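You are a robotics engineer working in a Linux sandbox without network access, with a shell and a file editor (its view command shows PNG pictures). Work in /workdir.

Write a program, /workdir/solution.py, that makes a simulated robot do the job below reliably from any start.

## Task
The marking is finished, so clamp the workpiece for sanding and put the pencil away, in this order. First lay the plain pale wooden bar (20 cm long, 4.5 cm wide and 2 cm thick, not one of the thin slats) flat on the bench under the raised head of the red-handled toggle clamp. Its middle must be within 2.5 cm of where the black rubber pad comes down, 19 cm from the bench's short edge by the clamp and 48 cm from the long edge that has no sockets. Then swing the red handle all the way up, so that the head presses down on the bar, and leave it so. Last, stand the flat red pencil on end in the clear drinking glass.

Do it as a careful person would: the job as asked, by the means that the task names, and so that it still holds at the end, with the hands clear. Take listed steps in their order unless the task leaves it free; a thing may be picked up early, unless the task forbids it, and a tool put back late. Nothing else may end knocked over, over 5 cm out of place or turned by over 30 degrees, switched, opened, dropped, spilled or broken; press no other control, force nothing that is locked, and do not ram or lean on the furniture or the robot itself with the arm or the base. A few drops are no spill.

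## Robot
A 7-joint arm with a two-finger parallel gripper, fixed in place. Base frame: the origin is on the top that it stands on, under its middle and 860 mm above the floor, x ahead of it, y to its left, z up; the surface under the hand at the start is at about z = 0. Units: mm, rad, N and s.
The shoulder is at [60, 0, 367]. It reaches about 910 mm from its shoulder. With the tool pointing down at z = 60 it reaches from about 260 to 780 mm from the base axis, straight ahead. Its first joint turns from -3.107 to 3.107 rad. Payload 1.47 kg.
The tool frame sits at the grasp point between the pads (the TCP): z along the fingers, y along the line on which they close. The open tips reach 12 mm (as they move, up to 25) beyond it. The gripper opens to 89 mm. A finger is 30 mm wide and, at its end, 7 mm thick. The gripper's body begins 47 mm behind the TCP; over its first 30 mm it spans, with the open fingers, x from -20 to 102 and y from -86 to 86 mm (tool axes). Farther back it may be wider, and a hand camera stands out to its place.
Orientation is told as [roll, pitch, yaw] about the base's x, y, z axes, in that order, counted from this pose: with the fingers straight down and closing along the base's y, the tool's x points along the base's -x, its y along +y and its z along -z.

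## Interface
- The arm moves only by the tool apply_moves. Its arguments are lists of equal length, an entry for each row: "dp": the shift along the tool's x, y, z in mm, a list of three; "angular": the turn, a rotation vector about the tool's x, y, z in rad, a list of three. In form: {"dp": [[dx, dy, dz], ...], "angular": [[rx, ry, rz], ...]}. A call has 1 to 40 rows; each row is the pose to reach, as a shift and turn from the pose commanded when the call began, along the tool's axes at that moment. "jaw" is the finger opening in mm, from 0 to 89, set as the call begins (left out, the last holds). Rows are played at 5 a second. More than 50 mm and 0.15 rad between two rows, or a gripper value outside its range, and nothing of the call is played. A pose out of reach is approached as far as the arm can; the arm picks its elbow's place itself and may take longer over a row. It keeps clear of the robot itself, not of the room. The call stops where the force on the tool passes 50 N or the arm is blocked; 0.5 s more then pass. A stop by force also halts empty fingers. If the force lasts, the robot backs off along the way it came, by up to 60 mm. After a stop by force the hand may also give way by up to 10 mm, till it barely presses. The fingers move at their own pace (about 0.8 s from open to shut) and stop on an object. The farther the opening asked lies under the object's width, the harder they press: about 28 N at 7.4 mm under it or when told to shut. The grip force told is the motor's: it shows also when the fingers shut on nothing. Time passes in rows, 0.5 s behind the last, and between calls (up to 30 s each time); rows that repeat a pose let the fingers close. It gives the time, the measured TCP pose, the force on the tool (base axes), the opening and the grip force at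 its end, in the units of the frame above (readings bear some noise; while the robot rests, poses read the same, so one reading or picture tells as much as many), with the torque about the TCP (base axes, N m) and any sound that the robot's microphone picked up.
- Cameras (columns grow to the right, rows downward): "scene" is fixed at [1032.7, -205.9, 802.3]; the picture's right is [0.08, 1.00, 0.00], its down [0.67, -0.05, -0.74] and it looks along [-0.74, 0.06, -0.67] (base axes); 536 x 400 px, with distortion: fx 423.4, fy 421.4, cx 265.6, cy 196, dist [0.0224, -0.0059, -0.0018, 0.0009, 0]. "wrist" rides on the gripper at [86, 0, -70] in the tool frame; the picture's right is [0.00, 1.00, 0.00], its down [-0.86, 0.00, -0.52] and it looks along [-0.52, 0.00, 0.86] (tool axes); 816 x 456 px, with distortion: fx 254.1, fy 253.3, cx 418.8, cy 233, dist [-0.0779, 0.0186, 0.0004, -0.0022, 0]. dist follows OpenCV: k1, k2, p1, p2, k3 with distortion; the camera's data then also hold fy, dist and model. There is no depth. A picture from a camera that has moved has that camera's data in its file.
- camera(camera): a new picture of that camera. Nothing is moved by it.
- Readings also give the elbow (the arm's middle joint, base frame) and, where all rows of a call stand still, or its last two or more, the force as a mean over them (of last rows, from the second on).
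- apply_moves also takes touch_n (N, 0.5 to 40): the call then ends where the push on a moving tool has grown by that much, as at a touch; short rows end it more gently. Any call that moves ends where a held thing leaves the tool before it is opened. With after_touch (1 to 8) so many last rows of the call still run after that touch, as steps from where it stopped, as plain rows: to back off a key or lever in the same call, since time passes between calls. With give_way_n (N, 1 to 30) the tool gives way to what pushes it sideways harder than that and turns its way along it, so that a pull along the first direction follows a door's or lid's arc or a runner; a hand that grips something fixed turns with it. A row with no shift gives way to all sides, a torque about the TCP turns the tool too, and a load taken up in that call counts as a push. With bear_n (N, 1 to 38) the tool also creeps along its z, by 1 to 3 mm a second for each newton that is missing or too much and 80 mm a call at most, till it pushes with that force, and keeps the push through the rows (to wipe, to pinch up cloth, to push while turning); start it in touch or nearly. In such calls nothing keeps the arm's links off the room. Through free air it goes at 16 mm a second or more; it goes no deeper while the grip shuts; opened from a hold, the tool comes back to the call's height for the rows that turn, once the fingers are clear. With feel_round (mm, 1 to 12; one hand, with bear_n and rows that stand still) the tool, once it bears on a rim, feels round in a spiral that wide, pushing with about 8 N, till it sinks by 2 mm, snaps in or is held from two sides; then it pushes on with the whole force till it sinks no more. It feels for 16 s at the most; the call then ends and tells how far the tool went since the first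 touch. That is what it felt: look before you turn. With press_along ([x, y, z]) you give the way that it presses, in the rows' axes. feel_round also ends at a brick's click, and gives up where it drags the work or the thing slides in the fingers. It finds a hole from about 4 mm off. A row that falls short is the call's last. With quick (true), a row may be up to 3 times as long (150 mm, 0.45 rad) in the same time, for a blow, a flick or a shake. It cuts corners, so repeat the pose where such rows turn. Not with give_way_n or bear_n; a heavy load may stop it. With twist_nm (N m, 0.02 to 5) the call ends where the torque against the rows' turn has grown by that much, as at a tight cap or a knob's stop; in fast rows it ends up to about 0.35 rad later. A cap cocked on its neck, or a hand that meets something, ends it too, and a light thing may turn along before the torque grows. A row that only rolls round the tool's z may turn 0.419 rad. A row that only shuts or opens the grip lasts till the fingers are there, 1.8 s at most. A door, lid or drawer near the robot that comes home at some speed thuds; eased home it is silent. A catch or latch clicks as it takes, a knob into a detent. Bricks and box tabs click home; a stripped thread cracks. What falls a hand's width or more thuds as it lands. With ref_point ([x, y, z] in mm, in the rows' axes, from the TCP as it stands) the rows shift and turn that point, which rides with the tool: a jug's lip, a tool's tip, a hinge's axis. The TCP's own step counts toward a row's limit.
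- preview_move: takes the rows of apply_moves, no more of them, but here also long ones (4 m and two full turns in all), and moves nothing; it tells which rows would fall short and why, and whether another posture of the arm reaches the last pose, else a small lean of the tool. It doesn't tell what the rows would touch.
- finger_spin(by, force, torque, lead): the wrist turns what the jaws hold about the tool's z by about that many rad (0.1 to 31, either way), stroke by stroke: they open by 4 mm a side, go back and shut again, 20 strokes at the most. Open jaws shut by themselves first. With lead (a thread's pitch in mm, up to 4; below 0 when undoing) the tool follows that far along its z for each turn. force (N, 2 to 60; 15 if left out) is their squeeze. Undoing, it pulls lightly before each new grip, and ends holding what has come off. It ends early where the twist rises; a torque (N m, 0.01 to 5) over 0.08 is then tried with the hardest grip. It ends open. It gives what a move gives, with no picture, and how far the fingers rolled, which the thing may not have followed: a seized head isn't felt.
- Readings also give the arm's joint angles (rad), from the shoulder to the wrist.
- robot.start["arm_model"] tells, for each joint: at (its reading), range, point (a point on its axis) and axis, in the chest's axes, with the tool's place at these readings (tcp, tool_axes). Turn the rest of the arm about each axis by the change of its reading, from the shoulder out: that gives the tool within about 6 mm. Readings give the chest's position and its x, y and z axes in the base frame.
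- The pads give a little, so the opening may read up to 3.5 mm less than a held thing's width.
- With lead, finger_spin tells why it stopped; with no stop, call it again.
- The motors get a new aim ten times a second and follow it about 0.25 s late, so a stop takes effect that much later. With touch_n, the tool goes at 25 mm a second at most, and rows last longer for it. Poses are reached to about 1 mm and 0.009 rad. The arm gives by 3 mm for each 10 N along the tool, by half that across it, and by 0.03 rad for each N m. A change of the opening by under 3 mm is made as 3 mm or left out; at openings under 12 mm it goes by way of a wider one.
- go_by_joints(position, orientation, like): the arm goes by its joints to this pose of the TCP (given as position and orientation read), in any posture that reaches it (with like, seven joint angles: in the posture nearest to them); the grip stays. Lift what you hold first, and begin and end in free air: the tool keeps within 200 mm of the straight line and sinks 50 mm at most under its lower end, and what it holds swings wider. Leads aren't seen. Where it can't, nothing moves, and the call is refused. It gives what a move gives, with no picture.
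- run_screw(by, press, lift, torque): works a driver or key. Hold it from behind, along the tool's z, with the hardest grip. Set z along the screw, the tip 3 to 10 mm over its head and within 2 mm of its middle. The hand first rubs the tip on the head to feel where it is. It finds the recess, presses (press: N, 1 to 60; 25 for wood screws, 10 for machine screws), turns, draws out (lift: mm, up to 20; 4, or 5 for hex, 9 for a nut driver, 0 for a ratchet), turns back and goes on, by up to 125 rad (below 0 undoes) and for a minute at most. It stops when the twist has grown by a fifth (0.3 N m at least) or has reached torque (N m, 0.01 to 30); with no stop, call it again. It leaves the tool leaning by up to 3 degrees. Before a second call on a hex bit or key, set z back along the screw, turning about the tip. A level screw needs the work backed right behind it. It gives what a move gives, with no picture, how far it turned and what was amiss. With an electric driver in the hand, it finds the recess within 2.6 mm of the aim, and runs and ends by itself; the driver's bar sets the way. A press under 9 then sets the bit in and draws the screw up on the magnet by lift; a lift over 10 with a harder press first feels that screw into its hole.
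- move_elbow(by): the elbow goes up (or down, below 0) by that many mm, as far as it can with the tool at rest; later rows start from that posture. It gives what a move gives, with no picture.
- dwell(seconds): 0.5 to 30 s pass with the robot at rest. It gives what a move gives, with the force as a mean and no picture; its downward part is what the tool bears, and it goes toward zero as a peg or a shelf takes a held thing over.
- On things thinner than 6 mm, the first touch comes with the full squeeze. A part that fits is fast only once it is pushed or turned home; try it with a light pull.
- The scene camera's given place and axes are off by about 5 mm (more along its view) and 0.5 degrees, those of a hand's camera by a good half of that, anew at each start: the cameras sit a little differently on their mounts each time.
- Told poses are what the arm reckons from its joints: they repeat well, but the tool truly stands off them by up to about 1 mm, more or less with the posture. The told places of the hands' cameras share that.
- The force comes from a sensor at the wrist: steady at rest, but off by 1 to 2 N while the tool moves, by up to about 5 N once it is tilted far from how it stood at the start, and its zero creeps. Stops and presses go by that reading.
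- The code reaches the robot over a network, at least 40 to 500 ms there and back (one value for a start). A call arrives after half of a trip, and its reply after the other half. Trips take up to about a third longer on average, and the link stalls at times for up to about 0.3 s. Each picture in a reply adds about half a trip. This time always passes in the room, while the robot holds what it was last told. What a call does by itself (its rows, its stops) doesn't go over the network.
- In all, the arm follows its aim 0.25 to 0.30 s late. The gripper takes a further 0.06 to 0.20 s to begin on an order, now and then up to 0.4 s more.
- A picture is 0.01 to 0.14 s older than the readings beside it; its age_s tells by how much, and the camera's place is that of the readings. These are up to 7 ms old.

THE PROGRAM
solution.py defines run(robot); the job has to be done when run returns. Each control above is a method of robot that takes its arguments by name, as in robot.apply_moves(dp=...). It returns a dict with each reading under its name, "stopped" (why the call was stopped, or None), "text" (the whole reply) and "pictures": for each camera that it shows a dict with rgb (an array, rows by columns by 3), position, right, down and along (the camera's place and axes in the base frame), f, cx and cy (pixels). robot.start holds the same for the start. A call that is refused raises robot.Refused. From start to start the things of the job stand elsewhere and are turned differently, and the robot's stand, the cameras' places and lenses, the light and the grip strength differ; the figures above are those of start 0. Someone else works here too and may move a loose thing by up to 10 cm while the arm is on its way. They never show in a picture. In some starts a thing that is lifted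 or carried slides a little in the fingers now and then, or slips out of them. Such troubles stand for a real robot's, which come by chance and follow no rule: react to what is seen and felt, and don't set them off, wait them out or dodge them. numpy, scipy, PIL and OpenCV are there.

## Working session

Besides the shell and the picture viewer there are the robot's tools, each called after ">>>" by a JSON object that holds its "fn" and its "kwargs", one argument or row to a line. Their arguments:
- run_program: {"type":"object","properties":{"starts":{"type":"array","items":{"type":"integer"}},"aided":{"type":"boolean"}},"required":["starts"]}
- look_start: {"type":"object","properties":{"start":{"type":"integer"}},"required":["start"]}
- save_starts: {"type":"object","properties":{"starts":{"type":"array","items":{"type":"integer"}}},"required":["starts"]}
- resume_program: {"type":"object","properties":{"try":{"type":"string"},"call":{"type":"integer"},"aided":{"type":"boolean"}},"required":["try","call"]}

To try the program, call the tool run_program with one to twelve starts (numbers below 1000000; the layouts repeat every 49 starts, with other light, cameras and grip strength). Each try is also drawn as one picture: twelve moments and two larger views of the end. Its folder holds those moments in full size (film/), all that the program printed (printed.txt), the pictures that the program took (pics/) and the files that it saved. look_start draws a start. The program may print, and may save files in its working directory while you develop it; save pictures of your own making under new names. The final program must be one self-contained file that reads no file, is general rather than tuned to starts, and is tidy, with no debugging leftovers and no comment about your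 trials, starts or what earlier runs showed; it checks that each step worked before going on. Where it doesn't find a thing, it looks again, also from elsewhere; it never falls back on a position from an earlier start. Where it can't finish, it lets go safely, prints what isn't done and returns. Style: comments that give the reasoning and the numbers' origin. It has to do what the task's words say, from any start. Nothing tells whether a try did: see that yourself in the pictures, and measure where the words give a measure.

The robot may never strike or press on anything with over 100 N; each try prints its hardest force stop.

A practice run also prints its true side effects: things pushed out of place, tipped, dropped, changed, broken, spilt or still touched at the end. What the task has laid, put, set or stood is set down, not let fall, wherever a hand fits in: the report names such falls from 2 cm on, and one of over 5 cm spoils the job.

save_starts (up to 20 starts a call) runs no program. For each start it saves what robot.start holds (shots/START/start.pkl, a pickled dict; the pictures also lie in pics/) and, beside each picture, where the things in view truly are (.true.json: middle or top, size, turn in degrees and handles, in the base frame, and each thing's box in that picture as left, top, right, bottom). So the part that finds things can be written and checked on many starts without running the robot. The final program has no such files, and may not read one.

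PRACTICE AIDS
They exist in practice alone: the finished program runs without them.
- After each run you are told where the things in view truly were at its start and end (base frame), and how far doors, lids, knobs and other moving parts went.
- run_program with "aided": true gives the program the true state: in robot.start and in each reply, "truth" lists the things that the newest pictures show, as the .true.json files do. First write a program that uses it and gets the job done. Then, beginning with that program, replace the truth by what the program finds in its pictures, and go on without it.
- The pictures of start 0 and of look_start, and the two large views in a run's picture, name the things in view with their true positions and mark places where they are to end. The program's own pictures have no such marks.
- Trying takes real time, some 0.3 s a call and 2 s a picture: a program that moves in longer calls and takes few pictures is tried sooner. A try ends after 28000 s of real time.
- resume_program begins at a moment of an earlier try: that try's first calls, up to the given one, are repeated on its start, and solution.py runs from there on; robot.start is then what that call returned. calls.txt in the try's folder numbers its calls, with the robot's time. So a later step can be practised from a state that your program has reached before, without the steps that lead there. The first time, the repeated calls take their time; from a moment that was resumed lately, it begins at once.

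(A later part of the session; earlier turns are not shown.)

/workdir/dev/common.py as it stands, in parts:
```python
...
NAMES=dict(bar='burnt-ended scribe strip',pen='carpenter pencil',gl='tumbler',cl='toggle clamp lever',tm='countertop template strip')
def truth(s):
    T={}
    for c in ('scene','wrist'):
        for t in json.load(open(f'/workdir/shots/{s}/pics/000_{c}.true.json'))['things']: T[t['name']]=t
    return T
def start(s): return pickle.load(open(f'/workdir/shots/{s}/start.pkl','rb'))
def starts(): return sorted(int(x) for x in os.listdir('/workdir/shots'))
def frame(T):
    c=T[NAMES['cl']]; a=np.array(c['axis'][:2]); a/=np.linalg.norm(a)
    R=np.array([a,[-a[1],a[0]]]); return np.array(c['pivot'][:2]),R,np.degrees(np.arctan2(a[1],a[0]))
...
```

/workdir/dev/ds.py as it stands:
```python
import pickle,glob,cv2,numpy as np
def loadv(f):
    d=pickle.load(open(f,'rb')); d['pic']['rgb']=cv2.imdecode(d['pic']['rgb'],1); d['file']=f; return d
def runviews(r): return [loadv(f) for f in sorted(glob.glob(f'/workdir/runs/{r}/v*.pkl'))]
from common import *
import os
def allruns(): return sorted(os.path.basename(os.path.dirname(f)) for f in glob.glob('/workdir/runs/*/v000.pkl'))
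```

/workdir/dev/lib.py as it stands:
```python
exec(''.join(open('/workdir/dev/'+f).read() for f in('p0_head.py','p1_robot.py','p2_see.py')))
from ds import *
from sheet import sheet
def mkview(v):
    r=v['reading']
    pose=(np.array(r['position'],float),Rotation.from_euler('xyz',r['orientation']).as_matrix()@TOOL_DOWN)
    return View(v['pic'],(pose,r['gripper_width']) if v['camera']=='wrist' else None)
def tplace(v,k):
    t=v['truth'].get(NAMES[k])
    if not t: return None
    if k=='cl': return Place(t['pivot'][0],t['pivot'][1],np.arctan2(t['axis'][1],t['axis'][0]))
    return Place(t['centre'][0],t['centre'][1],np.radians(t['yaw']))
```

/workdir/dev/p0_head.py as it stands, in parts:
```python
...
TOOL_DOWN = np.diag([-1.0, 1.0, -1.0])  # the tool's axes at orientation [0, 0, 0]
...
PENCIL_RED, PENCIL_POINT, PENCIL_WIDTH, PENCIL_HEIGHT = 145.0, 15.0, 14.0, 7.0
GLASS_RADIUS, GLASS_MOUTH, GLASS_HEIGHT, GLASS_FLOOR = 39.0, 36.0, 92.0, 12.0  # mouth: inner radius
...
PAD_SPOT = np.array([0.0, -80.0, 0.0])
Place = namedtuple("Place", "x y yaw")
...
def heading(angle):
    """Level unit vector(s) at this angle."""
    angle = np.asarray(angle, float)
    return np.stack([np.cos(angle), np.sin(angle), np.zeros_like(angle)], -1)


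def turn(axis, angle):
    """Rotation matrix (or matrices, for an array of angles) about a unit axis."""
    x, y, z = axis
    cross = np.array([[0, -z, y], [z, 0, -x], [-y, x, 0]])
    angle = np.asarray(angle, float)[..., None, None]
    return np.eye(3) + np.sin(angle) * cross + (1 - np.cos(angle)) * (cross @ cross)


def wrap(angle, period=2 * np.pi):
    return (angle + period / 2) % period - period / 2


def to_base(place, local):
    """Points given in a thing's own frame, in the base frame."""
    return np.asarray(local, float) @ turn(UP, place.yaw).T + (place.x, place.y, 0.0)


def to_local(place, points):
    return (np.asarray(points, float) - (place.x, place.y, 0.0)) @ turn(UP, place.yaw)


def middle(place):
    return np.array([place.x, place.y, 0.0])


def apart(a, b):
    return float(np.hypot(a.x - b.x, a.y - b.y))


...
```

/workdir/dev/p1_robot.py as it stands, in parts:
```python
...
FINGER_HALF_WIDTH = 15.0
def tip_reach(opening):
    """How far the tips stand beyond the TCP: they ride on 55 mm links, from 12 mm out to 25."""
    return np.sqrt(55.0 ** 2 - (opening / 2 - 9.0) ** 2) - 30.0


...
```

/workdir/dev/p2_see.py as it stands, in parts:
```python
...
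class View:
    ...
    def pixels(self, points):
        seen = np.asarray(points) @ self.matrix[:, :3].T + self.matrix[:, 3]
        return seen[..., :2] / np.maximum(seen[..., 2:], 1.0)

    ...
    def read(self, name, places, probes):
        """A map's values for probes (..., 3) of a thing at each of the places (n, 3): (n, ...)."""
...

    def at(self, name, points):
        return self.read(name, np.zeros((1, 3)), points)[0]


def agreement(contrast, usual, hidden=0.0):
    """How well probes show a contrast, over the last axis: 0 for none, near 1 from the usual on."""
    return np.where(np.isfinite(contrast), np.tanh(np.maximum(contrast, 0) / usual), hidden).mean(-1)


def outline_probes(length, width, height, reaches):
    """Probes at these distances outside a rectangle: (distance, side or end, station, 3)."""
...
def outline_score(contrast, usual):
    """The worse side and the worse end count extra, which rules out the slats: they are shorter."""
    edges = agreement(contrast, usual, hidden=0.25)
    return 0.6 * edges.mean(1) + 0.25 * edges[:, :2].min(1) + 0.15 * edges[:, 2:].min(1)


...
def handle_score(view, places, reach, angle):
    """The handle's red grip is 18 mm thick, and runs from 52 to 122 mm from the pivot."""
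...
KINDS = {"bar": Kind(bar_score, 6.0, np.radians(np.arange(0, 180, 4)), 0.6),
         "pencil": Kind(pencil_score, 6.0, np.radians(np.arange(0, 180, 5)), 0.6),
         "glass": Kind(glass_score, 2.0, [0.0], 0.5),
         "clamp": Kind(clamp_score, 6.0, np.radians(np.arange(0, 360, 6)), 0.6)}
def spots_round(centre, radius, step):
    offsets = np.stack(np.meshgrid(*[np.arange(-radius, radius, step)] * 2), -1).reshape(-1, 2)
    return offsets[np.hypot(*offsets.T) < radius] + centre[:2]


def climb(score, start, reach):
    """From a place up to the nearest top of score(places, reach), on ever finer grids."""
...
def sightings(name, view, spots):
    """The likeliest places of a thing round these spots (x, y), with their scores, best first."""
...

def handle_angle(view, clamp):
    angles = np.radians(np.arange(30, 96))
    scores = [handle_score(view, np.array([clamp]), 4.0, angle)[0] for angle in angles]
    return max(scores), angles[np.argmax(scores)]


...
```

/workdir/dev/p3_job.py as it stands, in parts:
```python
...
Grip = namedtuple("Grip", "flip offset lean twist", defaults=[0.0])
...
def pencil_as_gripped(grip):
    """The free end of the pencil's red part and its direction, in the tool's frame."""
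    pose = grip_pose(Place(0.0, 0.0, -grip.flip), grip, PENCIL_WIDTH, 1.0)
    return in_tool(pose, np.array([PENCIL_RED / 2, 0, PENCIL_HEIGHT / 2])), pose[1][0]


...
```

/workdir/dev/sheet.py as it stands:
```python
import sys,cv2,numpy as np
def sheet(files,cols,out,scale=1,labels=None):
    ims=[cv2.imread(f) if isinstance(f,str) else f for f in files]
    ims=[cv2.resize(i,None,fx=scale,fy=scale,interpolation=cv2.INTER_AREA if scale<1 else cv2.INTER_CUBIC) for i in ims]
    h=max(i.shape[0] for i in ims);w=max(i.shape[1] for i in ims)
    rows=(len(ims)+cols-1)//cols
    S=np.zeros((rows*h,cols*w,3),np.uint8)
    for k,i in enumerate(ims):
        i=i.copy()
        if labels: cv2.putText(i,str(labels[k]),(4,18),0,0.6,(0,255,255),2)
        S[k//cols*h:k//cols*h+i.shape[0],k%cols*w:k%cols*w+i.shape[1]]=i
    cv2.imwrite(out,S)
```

View /workdir/dev/a.png

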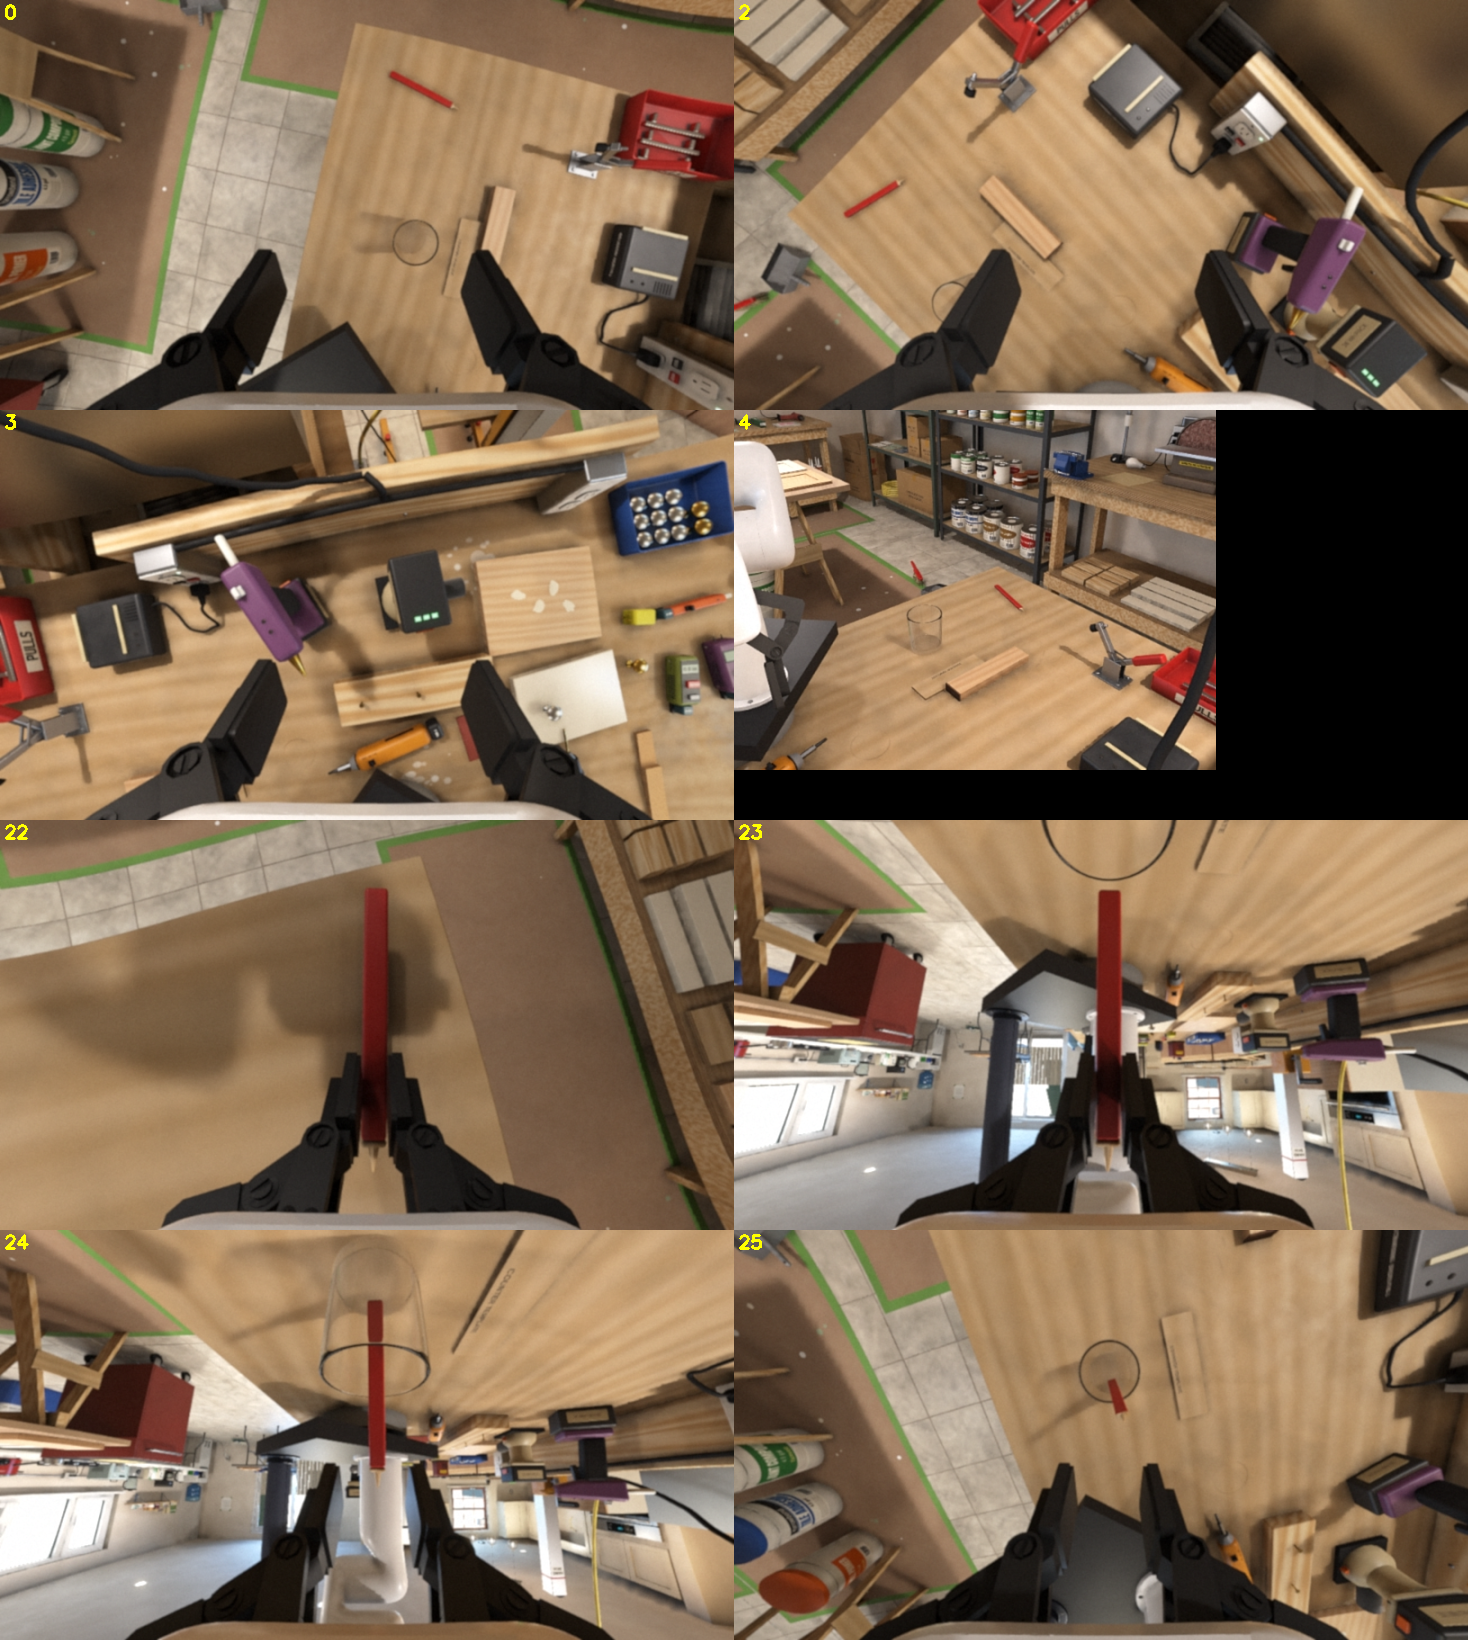

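```bash
cd /workdir/dev; cat > t_glob.py <<'E'
import sys,time
from lib import *
name=sys.argv[1]; k=dict(bar='bar',pencil='pen',glass='gl',clamp='cl')[name]
for r in [r for r in allruns() if r[:3] not in('011','012')]:
    V=runviews(r)[:5]; cl=tplace(runviews(r)[7],'cl'); p=None
    for v in runviews(r):
        p=p or tplace(v,k)
    out=[];t=time.time()
    for v in V:
        if name=='clamp':
            spots=spots_round(np.array([60.,0]),950,6.)
            view=mkview(v)
            ring=np.array([20,60])[:,None,None]*heading(np.arange(12)*np.pi/6)
            pl=np.c_[spots,np.zeros(len(spots))]
            g=np.concatenate([view.read('grey',pl[i:i+8000],ring) for i in range(0,len(pl),8000)])
            spots=spots[agreement(g[:,0]-g[:,1],0.2)>0.35]
        else:
            spots=spots_round(to_base(cl,(260,-220,0)),600,KINDS[name].step)
            u,w,_=to_local(cl,np.c_[spots,np.zeros(len(spots))]).T
            spots=spots[(u>-190)&(u<800)&(w>-560)&(w<150)]
            view=mkview(v)
        f=sightings(name,view,spots)
        good=[x for x in f if apart(x[1],p)<30 and (name!='clamp' or abs(wrap(x[1].yaw-p.yaw))<.3)]; bad=[x for x in f if x not in good and apart(x[1],p)>25]
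        out.append(f"{v['camera'][0]} {good[0][0] if good else 0:.2f}/{bad[0][0] if bad else 0:.2f}"+(f"({to_local(cl,middle(bad[0][1]))[0]:.0f},{to_local(cl,middle(bad[0][1]))[1]:.0f})" if bad and bad[0][0]>.6 else ''))
    print(r[2:],' '.join(out),f't={time.time()-t:.1f}')
E
export OMP_NUM_THREADS=1; (python3 t_glob.py clamp > /tmp/g_clamp.txt; python3 t_glob.py glass > /tmp/g_glass.txt) & (python3 t_glob.py bar > /tmp/g_bar.txt; python3 t_glob.py pencil > /tmp/g_pencil.txt); wait; for k in clamp bar pencil glass; do echo $k; cat /tmp/g_$k.txt; done
python3 - <<'E'
from common import *
for k in('bar','pen','gl','tm'):
    P=[]
    for s in starts():
        T=truth(s)
        if NAMES[k] in T and NAMES['cl'] in T:
            o,R,y=frame(T); P.append(R@(np.array(T[NAMES[k]]['centre'][:2])-o))
    P=np.array(P); print(k,len(P),P.min(0).round(),P.max(0).round())
E
```

```text
clamp
6_start0 w 0.00/0.39 s 0.42/0.37 w 0.00/0.41 w 0.81/0.49 s 0.43/0.37 t=1.0
6_start2 w 0.49/0.42 s 0.62/0.44 w 0.59/0.39 w 0.00/0.47 s 0.62/0.44 t=1.0
7_start1 w 0.64/0.45 s 0.52/0.46 w 0.60/0.36 w 0.00/0.40 s 0.52/0.45 t=1.0
7_start14 w 0.00/0.53 s 0.58/0.37 w 0.80/0.51 w 0.00/0.44 s 0.57/0.37 t=1.3
7_start15 w 0.69/0.43 s 0.42/0.40 w 0.43/0.34 w 0.00/0.44 s 0.42/0.41 t=0.9
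7_start22 w 0.00/0.35 s 0.68/0.41 w 0.00/0.43 w 0.82/0.46 s 0.69/0.40 t=1.1
7_start25 w 0.68/0.40 s 0.63/0.37 w 0.00/0.45 w 0.00/0.49 s 0.63/0.36 t=1.1
7_start8 w 0.79/0.41 s 0.72/0.44 w 0.00/0.30 w 0.00/0.28 s 0.72/0.44 t=1.0
8_start1 w 0.64/0.45 s 0.52/0.46 w 0.61/0.36 w 0.00/0.43 s 0.52/0.46 t=0.9
8_start18 w 0.79/0.45 s 0.47/0.40 w 0.00/0.42 w 0.00/0.42 s 0.47/0.43 t=1.1
8_start19 w 0.78/0.42 s 0.51/0.49 w 0.00/0.42 w 0.00/0.50 s 0.61/0.49 t=0.7
8_start24 w 0.82/0.48 s 0.60/0.46 w 0.00/0.42 w 0.00/0.34 s 0.60/0.47 t=1.0
8_start28 w 0.83/0.47 s 0.65/0.39 w 0.00/0.49 w 0.00/0.43 s 0.67/0.39 t=1.0
8_start3 w 0.83/0.42 s 0.64/0.57 w 0.00/0.52 w 0.00/0.30 s 0.64/0.60 t=0.9
8_start32 w 0.76/0.48 s 0.77/0.43 w 0.64/0.43 w 0.43/0.34 s 0.76/0.44 t=1.1
8_start4 w 0.61/0.44 s 0.49/0.37 w 0.76/0.52 w 0.00/0.39 s 0.49/0.37 t=0.9
8_start6 w 0.66/0.46 s 0.64/0.50 w 0.45/0.34 w 0.00/0.46 s 0.63/0.47 t=1.1
8_start7 w 0.62/0.42 s 0.81/0.51 w 0.43/0.41 w 0.00/0.37 s 0.82/0.51 t=1.2
bar
6_start0 w 0.00/0.54 s 0.71/0.48 w 0.88/0.49 w 0.00/0.61(-90,94) s 0.71/0.48 t=2.9
6_start2 w 0.90/0.56 s 0.75/0.55 w 0.58/0.55 w 0.00/0.42 s 0.75/0.49 t=2.7
7_start1 w 0.55/0.49 s 0.55/0.57 w 0.83/0.57 w 0.00/0.55 s 0.55/0.58 t=2.3
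7_start14 w 0.00/0.58 s 0.83/0.62(-43,126) w 0.93/0.59 w 0.00/0.53 s 0.83/0.61(-43,126) t=2.3
7_start15 w 0.77/0.56 s 0.65/0.57 w 0.76/0.54 w 0.00/0.58 s 0.67/0.57 t=2.7
7_start22 w 0.00/0.60(703,-179) s 0.79/0.53 w 0.87/0.56 w 0.00/0.62(-89,97) s 0.79/0.55 t=2.9
7_start25 w 0.85/0.50 s 0.74/0.57 w 0.71/0.36 w 0.00/0.35 s 0.73/0.57 t=2.2
7_start8 w 0.00/0.62(-135,94) s 0.87/0.55 w 0.64/0.36 w 0.69/0.44 s 0.87/0.54 t=2.3
8_start1 w 0.55/0.49 s 0.55/0.57 w 0.81/0.56 w 0.00/0.54 s 0.55/0.57 t=2.5
8_start18 w 0.00/0.61(-87,92) s 0.78/0.56 w 0.68/0.48 w 0.00/0.57 s 0.77/0.56 t=2.6
8_start19 w 0.81/0.63(-71,2) s 0.86/0.59 w 0.51/0.49 w 0.00/0.41 s 0.86/0.56 t=2.4
8_start24 w 0.65/0.55 s 0.95/0.50 w 0.00/0.58 w 0.00/0.59 s 0.94/0.51 t=2.7
8_start28 w 0.00/0.55 s 0.83/0.53 w 0.81/0.54 w 0.00/0.55 s 0.82/0.54 t=2.8
8_start3 w 0.00/0.47 s 0.89/0.54 w 0.56/0.68(-140,166) w 0.60/0.43 s 0.90/0.47 t=2.5
8_start32 w 0.91/0.54 s 0.92/0.63(511,-436) w 0.62/0.52 w 0.00/0.59 s 0.92/0.62(-89,116) t=2.5
8_start4 w 0.91/0.54 s 0.84/0.58 w 0.00/0.52 w 0.00/0.42 s 0.84/0.58 t=2.0
8_start6 w 0.83/0.65(-137,151) s 0.69/0.47 w 0.61/0.59 w 0.00/0.61(34,138) s 0.69/0.48 t=2.5
8_start7 w 0.82/0.46 s 0.49/0.50 w 0.00/0.63(-127,168) w 0.00/0.55 s 0.48/0.51 t=2.1
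pencil
6_start0 w 0.92/0.32 s 0.87/0.52 w 0.93/0.51 w 0.00/0.61(-29,142) s 0.86/0.52 t=1.5
6_start2 w 0.92/0.54 s 0.71/0.57 w 0.94/0.51 w 0.91/0.24 s 0.71/0.56 t=1.5
7_start1 w 0.94/0.51 s 0.76/0.58 w 0.93/0.56 w 0.00/0.49 s 0.76/0.60(-153,36) t=1.3
7_start14 w 0.00/0.42 s 0.88/0.53 w 0.00/0.63(-179,141) w 0.93/0.49 s 0.88/0.52 t=1.3
7_start15 w 0.89/0.52 s 0.73/0.49 w 0.89/0.36 w 0.00/0.48 s 0.74/0.52 t=1.5
7_start22 w 0.00/0.26 s 0.94/0.60(-130,66) w 0.92/0.50 w 0.00/0.54 s 0.94/0.58 t=1.5
7_start25 w 0.93/0.55 s 0.81/0.63(-112,60) w 0.89/0.36 w 0.00/0.25 s 0.80/0.62(-112,60) t=1.2
7_start8 w 0.00/0.62(-21,150) s 0.85/0.44 w 0.94/0.55 w 0.50/0.38 s 0.85/0.49 t=1.3
8_start1 w 0.94/0.51 s 0.76/0.58 w 0.93/0.56 w 0.00/0.48 s 0.76/0.60(-153,36) t=1.3
8_start18 w 0.00/0.63(-23,138) s 0.91/0.44 w 0.00/0.51 w 0.94/0.33 s 0.92/0.43 t=1.3
8_start19 w 0.96/0.52 s 0.94/0.49 w 0.91/0.41 w 0.00/0.32 s 0.94/0.49 t=1.2
8_start24 w 0.00/0.61(-182,144) s 0.89/0.61(-152,102) w 0.92/0.54 w 0.90/0.36 s 0.89/0.56 t=1.3
8_start28 w 0.00/0.65(-182,137) s 0.83/0.56 w 0.60/0.48 w 0.93/0.34 s 0.81/0.62(-105,62) t=1.3
8_start3 w 0.84/0.83(-100,81) s 0.88/0.53 w 0.96/0.48 w 0.73/0.42 s 0.88/0.50 t=1.2
8_start32 w 0.95/0.59 s 0.94/0.64(-97,91) w 0.00/0.54 w 0.00/0.65(-113,117) s 0.94/0.64(-97,91) t=1.3
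8_start4 w 0.00/0.54 s 0.82/0.53 w 0.94/0.55 w 0.00/0.27 s 0.82/0.51 t=1.2
8_start6 w 0.94/0.56 s 0.75/0.59 w 0.95/0.43 w 0.00/0.46 s 0.75/0.61(-123,79) t=1.4
8_start7 w 0.92/0.54 s 0.77/0.54 w 0.00/0.64(-114,115) w 0.00/0.35 s 0.77/0.54 t=1.1
glass
6_start0 w 0.59/0.40 s 0.79/0.23 w 0.47/0.39 w 0.00/0.28 s 0.78/0.22 t=0.5
6_start2 w 0.84/0.41 s 0.53/0.25 w 0.65/0.46 w 0.00/0.26 s 0.51/0.26 t=0.5
7_start1 w 0.88/0.41 s 0.41/0.26 w 0.38/0.39 w 0.00/0.26 s 0.42/0.25 t=0.5
7_start14 w 0.00/0.31 s 0.57/0.22 w 0.00/0.30 w 0.75/0.39 s 0.59/0.22 t=0.5
7_start15 w 0.87/0.46 s 0.62/0.25 w 0.00/0.42 w 0.00/0.32 s 0.62/0.24 t=0.5
7_start22 w 0.75/0.38 s 0.24/0.29 w 0.68/0.39 w 0.00/0.27 s 0.22/0.32 t=0.5
7_start25 w 0.43/0.45 s 0.56/0.22 w 0.00/0.20 w 0.00/0.05 s 0.54/0.22 t=0.5
7_start8 w 0.00/0.30 s 0.38/0.26 w 0.00/0.20 w 0.87/0.26 s 0.38/0.27 t=0.5
8_start1 w 0.88/0.41 s 0.41/0.26 w 0.36/0.38 w 0.00/0.31 s 0.42/0.25 t=0.5
8_start18 w 0.00/0.32 s 0.89/0.39 w 0.59/0.42 w 0.88/0.39 s 0.88/0.39 t=0.5
8_start19 w 0.82/0.50 s 0.69/0.46 w 0.00/0.26 w 0.00/0.09 s 0.67/0.46 t=0.5
8_start24 w 0.00/0.29 s 0.80/0.25 w 0.91/0.37 w 0.94/0.37 s 0.81/0.27 t=0.5
8_start28 w 0.00/0.33 s 0.53/0.37 w 0.93/0.48 w 0.98/0.41 s 0.55/0.36 t=0.5
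8_start3 w 0.00/0.34 s 0.61/0.33 w 0.00/0.30 w 0.00/0.24 s 0.43/0.31 t=0.5
8_start32 w 0.83/0.33 s 0.62/0.32 w 0.00/0.49 w 0.00/0.41 s 0.62/0.32 t=0.5
8_start4 w 0.00/0.49 s 0.80/0.27 w 0.00/0.36 w 0.00/0.16 s 0.80/0.27 t=0.5
8_start6 w 0.92/0.49 s 0.59/0.22 w 0.25/0.40 w 0.00/0.28 s 0.58/0.23 t=0.6
8_start7 w 0.94/0.47 s 0.96/0.37 w 0.00/0.35 w 0.00/0.24 s 0.97/0.37 t=0.6
bar 36 [-103. -495.] [447.  65.]
pen 36 [-107. -506.] [486. -62.]
gl 36 [ 108. -522.] [685. -73.]
tm 20 [ 235. -344.] [484. -35.]
```

```bash
cd /workdir/dev; python3 - <<'E'
s=open('p2_see.py').read()
i=s.index('def handle_angle(')
s=s[:i]+'''def leads(name, views, spots):
    """Places where a thing may be, best first. What several pictures show adds up."""
    seen = [(score - KINDS[name].least + 0.2, bool(view.hand), place)
            for view in views for score, place in sightings(name, view, spots)]
    seen = [sighting for sighting in seen if sighting[0] > 0]
    ranked = []
    while seen:
        groups = [[s for s in seen if apart(s[2], place) < 25] for _, _, place in seen]
        best = max(groups, key=lambda group: sum(s[0] ** 2 for s in group))
        # The hand camera is nearer and its place better known, so it tells the place if it can.
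        ranked.append(max(best, key=lambda s: s[0] + 0.2 * s[1])[2])
        seen = [s for s in seen if s not in best]
    return ranked


def follow(name, view, last, radius):
    """A thing's place within radius of its last one, or None. It most likely lies as it did."""
    kind = KINDS[name]
    found = sightings(name, view, spots_round(middle(last), radius, kind.step))
    score, place = climb(functools.partial(kind.score, view), climb(functools.partial(kind.score, view), last, 4.0)[1], 2.0)
    score, place = max(found + [(score + 0.1, place)])
    return place if score >= kind.least else None


def handle_angle(view, clamp):
    """The handle's angle over level, or None if it isn't seen."""
    angles = np.radians(np.arange(30, 96))
    scores = [handle_score(view, np.array([clamp]), 4.0, angle)[0] for angle in angles]
    return max(scores), angles[np.argmax(scores)]


def pencil_in_hand(view, end, direction):
    """The held pencil's free end and direction in the tool's frame, or None if it isn't seen.

    The pads hold it near their lowest corner, where it can slide along and turn. A shift to the
    side takes up the camera's own offset."""
    (position, axes), opening = view.hand
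    corner = np.array([-FINGER_HALF_WIDTH, 0, tip_reach(opening)])
    free = (end - corner) @ direction
    frees, tilts, sides = np.array(list(itertools.product(
        free + np.arange(-30, 31, 2), np.radians(np.arange(-30, 31, 1.5)), np.arange(-4, 4.1, 1)))).T
    directions = turn((0, 1, 0), tilts) @ direction
    ends = end - free * direction + frees[:, None] * directions
    across = np.array([0.0, 1.0, 0.0])
    along, aside, _ = np.moveaxis(outline_probes(PENCIL_RED, PENCIL_WIDTH, 0, (-1.5, 1.5))[..., None, None], 3, 0)
    probes = ends + (along - PENCIL_RED / 2) * directions + (aside + sides[:, None]) * across
    inside, outside = np.moveaxis(view.at("red", position + np.moveaxis(probes, 3, 0) @ axes.T), 1, 0)
    scores = outline_score(inside - outside, 0.8)
    best = scores.argmax()
    return scores[best], ends[best], directions[best]


def pencil_in_glass(views, glass):
    """Whether all views show red along one line from the glass's floor up through its mouth."""
    feet, mouths = (np.c_[spots, np.full(len(spots), height)] for spots, height in (
        (spots_round(middle(glass), 30.0, 5.0), GLASS_FLOOR), (spots_round(middle(glass), 36.0, 4.0), GLASS_HEIGHT)))
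    ways = (mouths[:, None] - feet).reshape(-1, 3)
    ways /= np.linalg.norm(ways, axis=1)[:, None]
    probes = np.tile(feet, (len(mouths), 1))[:, None] + np.linspace(0.15, 0.9, 8)[:, None] * PENCIL_RED * ways[:, None]
    reds = [view.at("red", probes) for view in views]
    scores = np.min([agreement(red - np.nanmedian(red) - 0.2, 0.3, hidden=0.5) for red in reds], 0)
    return scores.max(), ways[scores.argmax()]
'''
s=s.replace('''    def at(self, name, points):
        return self.read(name, np.zeros((1, 3)), points)[0]
''','''    def at(self, name, points):
        """A map's values at points (n, ..., 3)."""
        where = self.pixels(points).astype(np.float32).reshape(len(points), -1, 2)
        values = cv2.remap(self.maps[name], where, None, cv2.INTER_LINEAR, borderValue=np.nan)
        return values.reshape(points.shape[:-1])
''')
open('p2_see.py','w').write(s)
E
cat > t_hand.py <<'E'
from lib import *
import time
exec(open('p3_job.py').read().split('WIDTHS =')[0]); exec('Grip = namedtuple'+open('p3_job.py').read().split('Grip = namedtuple')[1].split('class Job')[0])
for r in allruns():
    V=runviews(r); out=[]
    for i,v in enumerate(V):
        st=v['stack']
        if st in('take_pencil/look','stand_pencil/look') and abs(v['reading']['gripper_width']-14)<4:
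            view=mkview(v); pose=view.hand[0]
            if st=='take_pencil/look':
                lean=np.arcsin(pose[1][2,0]); ih=pencil_as_gripped(Grip(0,-48.,lean))
            t=v['truth'][NAMES['pen']]
            s,e,d=pencil_in_hand(view,*ih)
            c=pose[0]+pose[1]@(e-d*72.5); dd=pose[1]@d; c0=pose[0]+pose[1]@(ih[0]-ih[1]*72.5); d0=pose[1]@ih[1]
            # error in the tool's plane: along, across the pencil
            n=pose[1]@np.cross((0,1,0),d)
            f=lambda c,dd:f"{(c-t['centre'])@dd:+.0f},{(c-t['centre'])@n:+.0f},{np.degrees(np.arcsin(abs(dd[2])))-t.get('tilt',0):+.0f}d"
            out.append(f"[{i} L{np.degrees(lean):.0f} s{s:.2f} {f(c,dd)} was {f(c0,d0)}]")
    print(r[2:],*out)
print()
for r in allruns():
    V=runviews(r)
    g=[i for i,v in enumerate(V) if 'inspect_glass' in v['stack']]
    if not g: continue
    gl=tplace(V[g[0]],'gl'); t0=time.time(); s,w=pencil_in_glass([mkview(V[i]) for i in g[:2]],gl)
    e=[i for i,v in enumerate(V) if v['stack'] in('stand_pencil/look',) or 'take_pencil/locate' in v['stack']]
    print(r[2:],round(s,2),round(np.degrees(np.arcsin(w[2]))),V[g[1]]['truth'][NAMES['pen']].get('tilt'),'empty',[round(pencil_in_glass([mkview(V[i])],gl)[0],2) for i in e[:2]],round(time.time()-t0,1))
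E
OMP_NUM_THREADS=1 python3 t_hand.py 2>&1 | grep -v Warn
```

```text
6_start0 [18 L35 s0.59 -8,+12,+15d was +1,-1,+0d] [19 L35 s0.65 -8,+8,-9d was -0,+1,-2d]
6_start2 [34 L35 s0.70 +4,-2,+1d was -0,-1,+0d] [35 L35 s0.68 +1,+0,-1d was -1,+3,-4d]
7_start1
7_start14 [34 L35 s0.67 +1,-0,+0d was +1,-0,+0d] [35 L35 s0.70 -1,+1,-2d was +1,+2,-3d]
7_start15 [27 L35 s0.70 -1,-0,+0d was +1,-0,+0d] [28 L35 s0.67 -0,-2,+1d was -0,+3,-5d]
7_start22 [23 L35 s0.68 -1,+2,+3d was +1,-0,+0d] [24 L35 s0.70 -2,+3,-4d was +2,-1,+0d]
7_start25 [18 L35 s0.70 -2,+4,+6d was -0,-1,+0d] [19 L35 s0.68 -4,+4,-6d was -0,-1,+0d]
7_start8 [22 L35 s0.72 -2,-0,+0d was +0,-0,+0d] [27 L35 s0.69 +0,-1,+1d was +0,+1,+0d] [28 L35 s0.69 -1,-1,+2d was -1,+2,-1d]
8_start1 [22 L35 s0.67 -4,+6,+8d was -0,-0,+0d] [23 L35 s0.68 -5,+6,-7d was -1,+1,-1d]
8_start18
8_start19 [18 L35 s0.72 +5,-3,+3d was +0,-0,+0d] [19 L35 s0.69 +3,-2,+2d was +1,-0,+0d]
8_start24 [18 L45 s0.68 +0,+1,+2d was +0,-0,+0d] [19 L45 s0.69 +0,+0,-0d was +0,+0,-0d]
8_start28 [23 L45 s0.69 -2,+2,+2d was +0,+0,+0d] [24 L45 s0.68 -2,+1,-0d was +0,+1,-0d]
8_start3 [23 L35 s0.66 +0,+3,+3d was +0,+0,+0d] [24 L35 s0.68 -3,+3,-3d was -1,+0,-0d]
8_start32 [28 L35 s0.70 -2,+1,+2d was +0,-0,+0d] [29 L35 s0.68 +0,+1,-1d was +0,-0,+0d]
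8_start4 [18 L35 s0.70 -2,+2,+3d was +0,-0,+0d] [19 L35 s0.68 -2,+2,-3d was +0,-0,-0d]
8_start6 [27 L35 s0.60 +2,+1,+2d was +0,+0,+0d] [28 L35 s0.66 +3,+1,-2d was +1,+0,-0d]
8_start7 [18 L25 s0.68 +0,+2,+2d was +0,+1,+0d] [19 L25 s0.67 -2,+2,-3d was -2,+1,-1d]
1_start18 [48 L35 s0.72 -6,+6,+8d was -1,-0,+0d] [49 L35 s0.68 -6,+5,-6d was -0,+0,+0d]
2_start18 [24 L35 s0.72 -5,+5,+6d was +1,+0,+0d] [25 L35 s0.67 -6,+5,-6d was -2,+4,-4d]

6_start0 0.99 76 67 empty [np.float32(0.0), np.float32(0.25)] 0.1
6_start2 0.98 89 70 empty [np.float32(0.06), np.float32(0.19)] 0.1
7_start14 0.99 85 74 empty [np.float32(0.01), np.float32(0.5)] 0.1
7_start15 0.98 85 76 empty [np.float32(0.0), np.float32(0.06)] 0.1
7_start22 0.99 59 52 empty [np.float32(0.0), np.float32(0.5)] 0.1
7_start25 0.99 81 52 empty [np.float32(0.06), np.float32(0.5)] 0.1
7_start8 0.98 74 67 empty [np.float32(0.0), np.float32(0.5)] 0.1
8_start1 0.97 86 77 empty [np.float32(0.06), np.float32(0.5)] 0.1
8_start19 0.99 72 53 empty [np.float32(0.0), np.float32(0.0)] 0.1
8_start24 0.99 81 75 empty [np.float32(0.0), np.float32(0.5)] 0.1
8_start28 0.99 87 52 empty [np.float32(0.02), np.float32(0.21)] 0.1
8_start3 0.98 66 53 empty [np.float32(0.0), np.float32(0.5)] 0.1
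8_start32 0.99 71 52 empty [np.float32(0.24), np.float32(0.5)] 0.1
8_start4 0.98 85 73 empty [np.float32(0.06), np.float32(0.5)] 0.1
8_start6 0.97 84 75 empty [np.float32(0.06), np.float32(0.12)] 0.1
8_start7 0.98 62 52 empty [np.float32(0.06), np.float32(0.0)] 0.1
1_start18 0.97 78 80 empty [np.float32(0.0), np.float32(0.06)] 0.1
2_start18 0.87 87 90 empty [np.float32(0.0), np.float32(0.06)] 0.1
```

```bash
cd /workdir/dev; python3 - <<'E'
s=open('p2_see.py').read()
i=s.index('def pencil_in_hand('); j=s.index('def pencil_in_glass(')
s=s[:i]+'''def pencil_in_hand(view, last, R=1.0, U=1.5):
    """How the pencil sits in the hand, or None if it isn't seen there.

    It can slide and turn between the pads. A shift to the side takes up the camera's own offset."""
    (position, axes), _ = view.hand
    frees, tilts, sides = np.array(list(itertools.product(
        last.free + np.arange(-33, 34, 1.5), last.tilt + np.radians(np.arange(-30, 31, 1.5)), np.arange(-5, 5.1, 1)))).T
    ends, directions = held_line(Held(frees, tilts))
    along, aside, _ = np.moveaxis(outline_probes(PENCIL_RED, PENCIL_WIDTH, 0, (-R, R))[..., None, None], 3, 0)
    probes = ends + (along - PENCIL_RED / 2) * directions + (aside + sides[:, None]) * (0, 1, 0)
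    inside, outside = np.moveaxis(view.at("red", position + np.moveaxis(probes, 3, 0) @ axes.T), 1, 0)
    scores = outline_score(inside - outside, U)
    weights = np.exp(40 * (scores - scores.max()))
    return scores.max(), Held(*np.average([frees, tilts], 1, weights))


'''+s[j:]
s=s.replace('def pencil_in_hand(','''# The pencil in the hand: its free length from the pads' lowest corner on, and its angle from the
# tool's x toward its z.
Held = namedtuple("Held", "free tilt")


def held_line(held):
    """The free end of the held pencil's red part and its direction, in the tool's frame."""
    direction = heading(held.tilt)[..., [0, 2, 1]]
    # The corner is 1 mm over the bench as the fingers shut, so 2.5 mm under the pencil's axis.
    corner = (-FINGER_HALF_WIDTH + 1.5, 0, tip_reach(PENCIL_WIDTH) - 2)
    return corner + np.asarray(held.free)[..., None] * direction, direction


def pencil_in_hand(''',1)
open('p2_see.py','w').write(s)
E
cat > t_hand.py <<'E'
from lib import *
import time,sys
R,U=float(sys.argv[1]),float(sys.argv[2])
for r in allruns():
    V=runviews(r); out=[]
    for i,v in enumerate(V):
        st=v['stack']
        if st in('take_pencil/look','stand_pencil/look') and abs(v['reading']['gripper_width']-14)<4:
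            view=mkview(v); pose=view.hand[0]
            if st=='take_pencil/look': nom=Held(120.5,np.arcsin(pose[1][2,0]))
            t=v['truth'][NAMES['pen']]
            s,m=pencil_in_hand(view,nom,R,U)
            if st=='take_pencil/look': m0=m; out.append(f"| s{s:.2f} abs {m.free-nom.free:+.0f} {np.degrees(m.tilt-nom.tilt):+.0f}d"); continue
            def f(h):
                e,d=held_line(h); c=pose[0]+pose[1]@(e-d*72.5); dd=pose[1]@d; n=pose[1]@np.cross((0,1,0),d)
                return f"{(c-t['centre'])@dd:+.0f},{(c-t['centre'])@n:+.0f},{np.degrees(np.arcsin(abs(dd[2])))-t.get('tilt',0):+.0f}d"
            out.append(f"[s{s:.2f} {f(Held(*(np.array(nom)+m-m0)))} was {f(nom)}]")
    if out: print(r[2:],*out)
E
OMP_NUM_THREADS=1 python3 t_hand.py 1.0 1.5 > /tmp/h1 2>&1 & OMP_NUM_THREADS=1 python3 t_hand.py 1.5 1.0 > /tmp/h2 2>&1; wait; paste /tmp/h1 /tmp/h2 | cut -c1-200
```

```text
6_start0 | s0.32 abs -5 -10d [s0.38 +1,-3,+3d was -0,+1,-2d]	6_start0 | s0.52 abs -10 -15d [s0.62 +3,-5,+5d was -0,+1,-2d]
6_start2 | s0.42 abs +6 +2d [s0.36 -4,+1,-1d was -1,+3,-4d]	6_start2 | s0.64 abs +4 +1d [s0.59 -3,+1,-1d was -1,+3,-4d]
7_start14 | s0.37 abs -1 +0d [s0.37 +2,-1,+1d was +2,+2,-3d]	7_start14 | s0.60 abs -1 -1d [s0.61 +1,-1,+0d was +2,+2,-3d]
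7_start15 | s0.40 abs -1 +3d [s0.35 -1,+1,-2d was -0,+3,-5d]	7_start15 | s0.63 abs -2 +1d [s0.59 +1,-1,+0d was -0,+3,-5d]
7_start22 | s0.36 abs +1 -1d [s0.42 -1,-1,+0d was +2,-1,+0d]	7_start22 | s0.60 abs -2 -3d [s0.64 +1,-1,+0d was +2,-1,+0d]
7_start25 | s0.36 abs -1 -2d [s0.37 -2,+2,-3d was -0,-1,+0d]	7_start25 | s0.60 abs -2 -6d [s0.59 -2,-1,+0d was -0,-1,+0d]
7_start8 | s0.42 abs -1 +2d | s0.40 abs +0 +3d [s0.38 -1,+0,+1d was -1,+2,-1d]	7_start8 | s0.64 abs -1 +0d | s0.62 abs -0 +1d [s0.61 -1,+0,+1d was -1,+2,-1d]
8_start1 | s0.37 abs -4 -6d [s0.36 +1,-2,+2d was -1,+1,-1d]	8_start1 | s0.59 abs -5 -9d [s0.59 -0,-1,+1d was -1,+1,-1d]
8_start19 | s0.39 abs +3 +4d [s0.37 -2,+0,-1d was +1,-0,+0d]	8_start19 | s0.62 abs +3 +2d [s0.60 -0,-0,-0d was +1,-0,+0d]
8_start24 | s0.38 abs +3 +3d [s0.38 -1,+1,-1d was -0,+0,-0d]	8_start24 | s0.62 abs +1 -1d [s0.61 -1,-0,+1d was -0,+0,-0d]
8_start28 | s0.40 abs +0 +2d [s0.38 -0,-2,+3d was -0,+1,-0d]	8_start28 | s0.63 abs -0 -0d [s0.60 -1,+0,+1d was -0,+1,-0d]
8_start3 | s0.40 abs -1 -3d [s0.39 -1,+1,-1d was -1,+0,-0d]	8_start3 | s0.60 abs -1 -4d [s0.60 -2,-0,+0d was -1,+0,-0d]
8_start32 | s0.44 abs -1 -1d [s0.36 +1,+0,+0d was +0,-0,+0d]	8_start32 | s0.65 abs -1 -1d [s0.59 +1,+0,-0d was +0,-0,+0d]
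8_start4 | s0.42 abs +1 -1d [s0.37 +2,-2,+2d was +0,-0,-0d]	8_start4 | s0.63 abs -1 -2d [s0.59 +0,-1,-0d was +0,-0,-0d]
8_start6 | s0.32 abs +0 -0d [s0.38 +3,-0,+0d was +1,+0,-0d]	8_start6 | s0.52 abs +2 -2d [s0.59 +1,-1,+1d was +1,+0,-0d]
8_start7 | s0.38 abs +1 -1d [s0.39 -1,-1,+1d was -1,+1,-1d]	8_start7 | s0.60 abs -1 -2d [s0.60 -0,-1,+1d was -1,+1,-1d]
1_start18 | s0.43 abs -6 -7d [s0.38 +3,-2,+3d was -0,+0,+0d]	1_start18 | s0.66 abs -7 -8d [s0.60 +0,-1,+2d was -0,+0,+0d]
2_start18 | s0.43 abs -6 -6d [s0.39 +2,-3,-2d was -2,+4,-4d]	2_start18 | s0.65 abs -7 -7d [s0.61 +2,-2,-1d was -2,+4,-4d]
```

```bash
cd /workdir/dev; python3 - <<'E'
s=open('p2_see.py').read()
s=s.replace("def pencil_in_hand(view, last, R=1.0, U=1.5):","def pencil_in_hand(view, last):").replace("(-R, R))[..., None","(-1.5, 1.5))[..., None").replace("outline_score(inside - outside, U)","outline_score(inside - outside, 1.0)")
open('p2_see.py','w').write(s)
E
cat > t_handle.py <<'E'
from lib import *
rows=[]
for r in allruns():
    V=runviews(r); out=[]
    for i,v in enumerate(V):
        st=v['stack']
        if 'inspect_clamp/look_down' in st or 'find_things/look_down' in st:
            view=mkview(v); cl=tplace(v,'cl'); t=v['truth'][NAMES['cl']]['now']+35
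            sf,c2=climb(functools.partial(foot_score,view),climb(functools.partial(foot_score,view),cl,4.0)[1],2.0)
            s,a=handle_angle(view,cl)
            o=f"[{t:.0f}:{np.degrees(a):.0f} {s:.2f} f{sf:.2f}"
            b=tplace(v,'bar')
            if 'inspect' in st and b and apart(b,Place(*to_base(cl,PAD_SPOT)[:2],0))<40:
                p=follow('bar',view,b,130.)
                if p:
                    e=to_local(cl,middle(p))-to_local(cl,middle(b)); e2=to_local(c2._replace(yaw=cl.yaw),middle(p))-to_local(cl,middle(b))
                    o+=f" bar {e[0]:.0f},{e[1]:.0f} rel {e2[0]:.0f},{e2[1]:.0f}"; rows.append([*e[:2],*e2[:2]])
                else: o+=' NOBAR'
            out.append(o+']')
    print(r[2:],*out)
print(np.sqrt(np.mean(np.square(rows),0)))
E
OMP_NUM_THREADS=1 python3 t_handle.py
```

```text
6_start0 [35:43 1.00 f0.75] [35:31 1.00 f0.76] [35:34 1.00 f0.74 bar -0,4 rel -2,-1] [89:87 0.90 f0.68 bar -2,-4 rel -2,-1]
6_start2 [35:41 1.00 f0.78] [35:33 0.99 f0.77] [35:48 1.00 f0.77 bar 3,2 rel 2,1] [89:85 0.90 f0.71 bar 0,5 rel 2,1]
7_start1 [35:32 0.94 f0.78] [35:37 1.00 f0.76] [35:30 0.99 f0.76 bar -7,1 rel -4,-1] [89:85 0.90 f0.70 bar -5,2 rel -3,-1]
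7_start14 [35:46 1.00 f0.79] [35:45 1.00 f0.79] [35:48 1.00 f0.79] [35:48 1.00 f0.79 bar -3,1 rel -1,0] [89:86 0.90 f0.72 bar -3,2 rel -1,0]
7_start15 [35:43 1.00 f0.79] [35:47 1.00 f0.79] [35:50 1.00 f0.78 bar 0,0 rel 1,1] [89:89 0.90 f0.74 bar 0,0 rel 1,0]
7_start22 [35:43 1.00 f0.78] [35:42 1.00 f0.78] [35:48 0.99 f0.77 bar 1,1 rel -1,1] [89:86 0.90 f0.71 bar -4,2 rel -2,0]
7_start25 [35:39 1.00 f0.77] [35:43 1.00 f0.77] [35:40 1.00 f0.75 bar 1,2 rel 0,-1] [89:86 0.90 f0.70 bar 0,2 rel -1,-1]
7_start8 [35:46 1.00 f0.78] [35:44 1.00 f0.80] [35:43 0.80 f0.78 bar 1,-3 rel -0,-0] [89:88 0.90 f0.73 bar -3,-2 rel -5,0]
8_start1 [35:31 0.96 f0.77] [35:36 1.00 f0.77] [35:30 0.99 f0.75 bar -5,2 rel -2,-1] [89:85 0.91 f0.70 bar -3,3 rel 0,-0]
8_start18 [35:43 1.00 f0.78] [35:42 1.00 f0.78] [89:87 0.90 f0.71 bar -1,-0 rel -2,0] [89:88 0.92 f0.71 bar 0,1 rel -1,0] [89:86 0.90 f0.71 bar 0,-1 rel -1,-1] [89:86 0.90 f0.70 bar 0,0 rel -1,0] [89:86 0.90 f0.71 bar 0,-0 rel -1,-1] [89:86 0.90 f0.71 bar 1,0 rel -1,-0] [89:86 0.90 f0.70 bar 0,0 rel -1,-0] [89:86 0.90 f0.70 bar 1,-0 rel -0,-0] [89:86 0.90 f0.70 bar 0,-0 rel -1,-0]
8_start19 [35:45 1.00 f0.81] [35:46 1.00 f0.81] [35:44 0.80 f0.81 bar 3,1 rel 5,2] [89:87 0.87 f0.75 bar 1,2 rel 4,1]
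8_start24 [35:43 0.90 f0.80] [35:39 1.00 f0.78] [35:42 1.00 f0.79 bar -1,5 rel -1,0] [89:89 0.89 f0.72 bar -2,-4 rel -1,1]
8_start28 [35:46 1.00 f0.81] [35:35 1.00 f0.81] [35:47 0.99 f0.80 bar -3,2 rel -0,0] [89:87 0.88 f0.75 bar -3,2 rel -1,1]
8_start3 [35:40 1.00 f0.79] [35:30 0.99 f0.79] [35:43 1.00 f0.79 bar -1,3 rel -1,0] [89:86 0.89 f0.72 bar 0,2 rel -2,0]
8_start32 [35:45 1.00 f0.80] [35:45 1.00 f0.81] [35:47 1.00 f0.81 bar -1,1 rel -0,0] [89:88 0.90 f0.73 bar -3,2 rel -5,1]
8_start4 [35:42 1.00 f0.79] [35:46 1.00 f0.79] [35:44 1.00 f0.78 bar -1,3 rel -0,0] [89:86 0.89 f0.72 bar 2,1 rel -1,-0]
8_start6 [35:38 0.88 f0.79] [35:40 0.99 f0.79] [35:34 0.93 f0.79 bar -5,0 rel -1,0] [89:88 0.83 f0.74 bar -5,1 rel -1,0]
8_start7 [35:43 1.00 f0.77] [35:45 0.99 f0.77] [35:46 1.00 f0.76 bar 0,2 rel -2,0] [89:89 0.90 f0.72 bar -3,-0 rel -4,0]
1_start18 [89:91 0.83 f0.84] [89:86 0.87 f0.85] [35:44 1.00 f0.77 bar -0,0 rel -1,0] [89:86 0.89 f0.71 bar 0,-0 rel -1,-0]
2_start18 [89:86 0.85 f0.85] [89:86 0.87 f0.85] [35:44 1.00 f0.78 bar -0,0 rel -2,-1] [35:44 1.00 f0.77 bar -1,1 rel -2,-0] [89:87 0.90 f0.71 bar 0,-0 rel -1,-0]
[2.39975585 1.98390004 1.99462167 0.66220512]
```

```bash
cd /workdir/dev; OMP_NUM_THREADS=1 python3 - <<'E'
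from lib import *
A=[];Z=[]
for s in starts():
    S=start(s); p=S['pictures']['wrist']; R=Rotation.from_euler('xyz',S['orientation']).as_matrix()@TOOL_DOWN
    A.append(np.r_[(np.array(p['position'])-S['position'])@R,np.array(p['along'])@R,np.array(p['right'])@R,p['f']])
    T=truth(s); Z.append([T[NAMES[k]]['centre'][2] for k in('bar','pen','gl')]+list(S['position']))
A=np.array(A); print(A.min(0).round(2),A.max(0).round(2)); print(np.min(Z,0),np.max(Z,0))
E
cat t_plan2.py; cp p3_job.py p3_job.v2; cp p2_see.py p2_see.v1
```

```text
[ 85.1   -0.6  -70.8   -0.52  -0.     0.86  -0.     1.    -0.   254.1 ] [ 87.1    0.51 -68.6   -0.51   0.     0.86   0.     1.     0.   254.1 ]
[  10.     4.    46.  -203.1 -508.6  304.7] [ 10.    4.   46.  477.9 450.2 407. ]
import time,sys
exec(''.join(open('/workdir/dev/'+f).read() for f in('p0_head.py','p1_robot.py','p2_truth.py','p3_job.py')))
from common import start,truth,starts
class R: pass
what=sys.argv[1]
n=f=0
for s in [int(x) for x in sys.argv[2:]] or starts():
    r=R(); r.start=start(s); TR.clear(); TR.update(truth(s)); j=Job(r); j.clamp=find_clamp(0)
    for k in j.places: j.places[k]=_pl(k)
    if any(v is None for v in j.places.values()): print(s,'missing'); continue
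    if what!='bar': j.places['bar']=Place(*to_base(j.clamp,PAD_SPOT)[:2],j.clamp.yaw); j.handle=HANDLE_UP
    p0=j.places[what]; out=np.arctan2(p0.y,p0.x-60); res=[]
    for a in (0,.8,np.pi,-.8,2.3):
        p=Place(p0.x+95*np.cos(out+a),p0.y+95*np.sin(out+a),p0.yaw); j.places[what]=p
        half=dict(bar=90,pencil=62,glass=0)[what]; rad=dict(bar=22,pencil=7,glass=39)[what]
        balls=rod_balls(to_base(p,(-half,0,10)),to_base(p,(half,0,10)),rad,9)
        u,v,_=to_local(j.clamp,middle(p))
        if clearance(balls,j.blocks(what))<3 or u<-170 or v<-535: continue
        if what=='bar':
            rk=j.arm.rank(j.bar_to_clamp(),j.blocks()); tag=''
            if not rk: rk=j.arm.rank(j.bar_to_open_bench(),j.blocks()); tag='open'
        else: rk=j.arm.rank(j.pencil_options(),j.blocks()); tag=''
        n+=1
        if not rk or rk[0][0].cost>9: f+=not rk; res.append((round(np.degrees(a)),round(np.hypot(p.x-60,p.y)),tag,round(rk[0][0].cost,1) if rk else None))
    if res: print(s,res,flush=True)
print(what,n,'cases',f,'fail')
```

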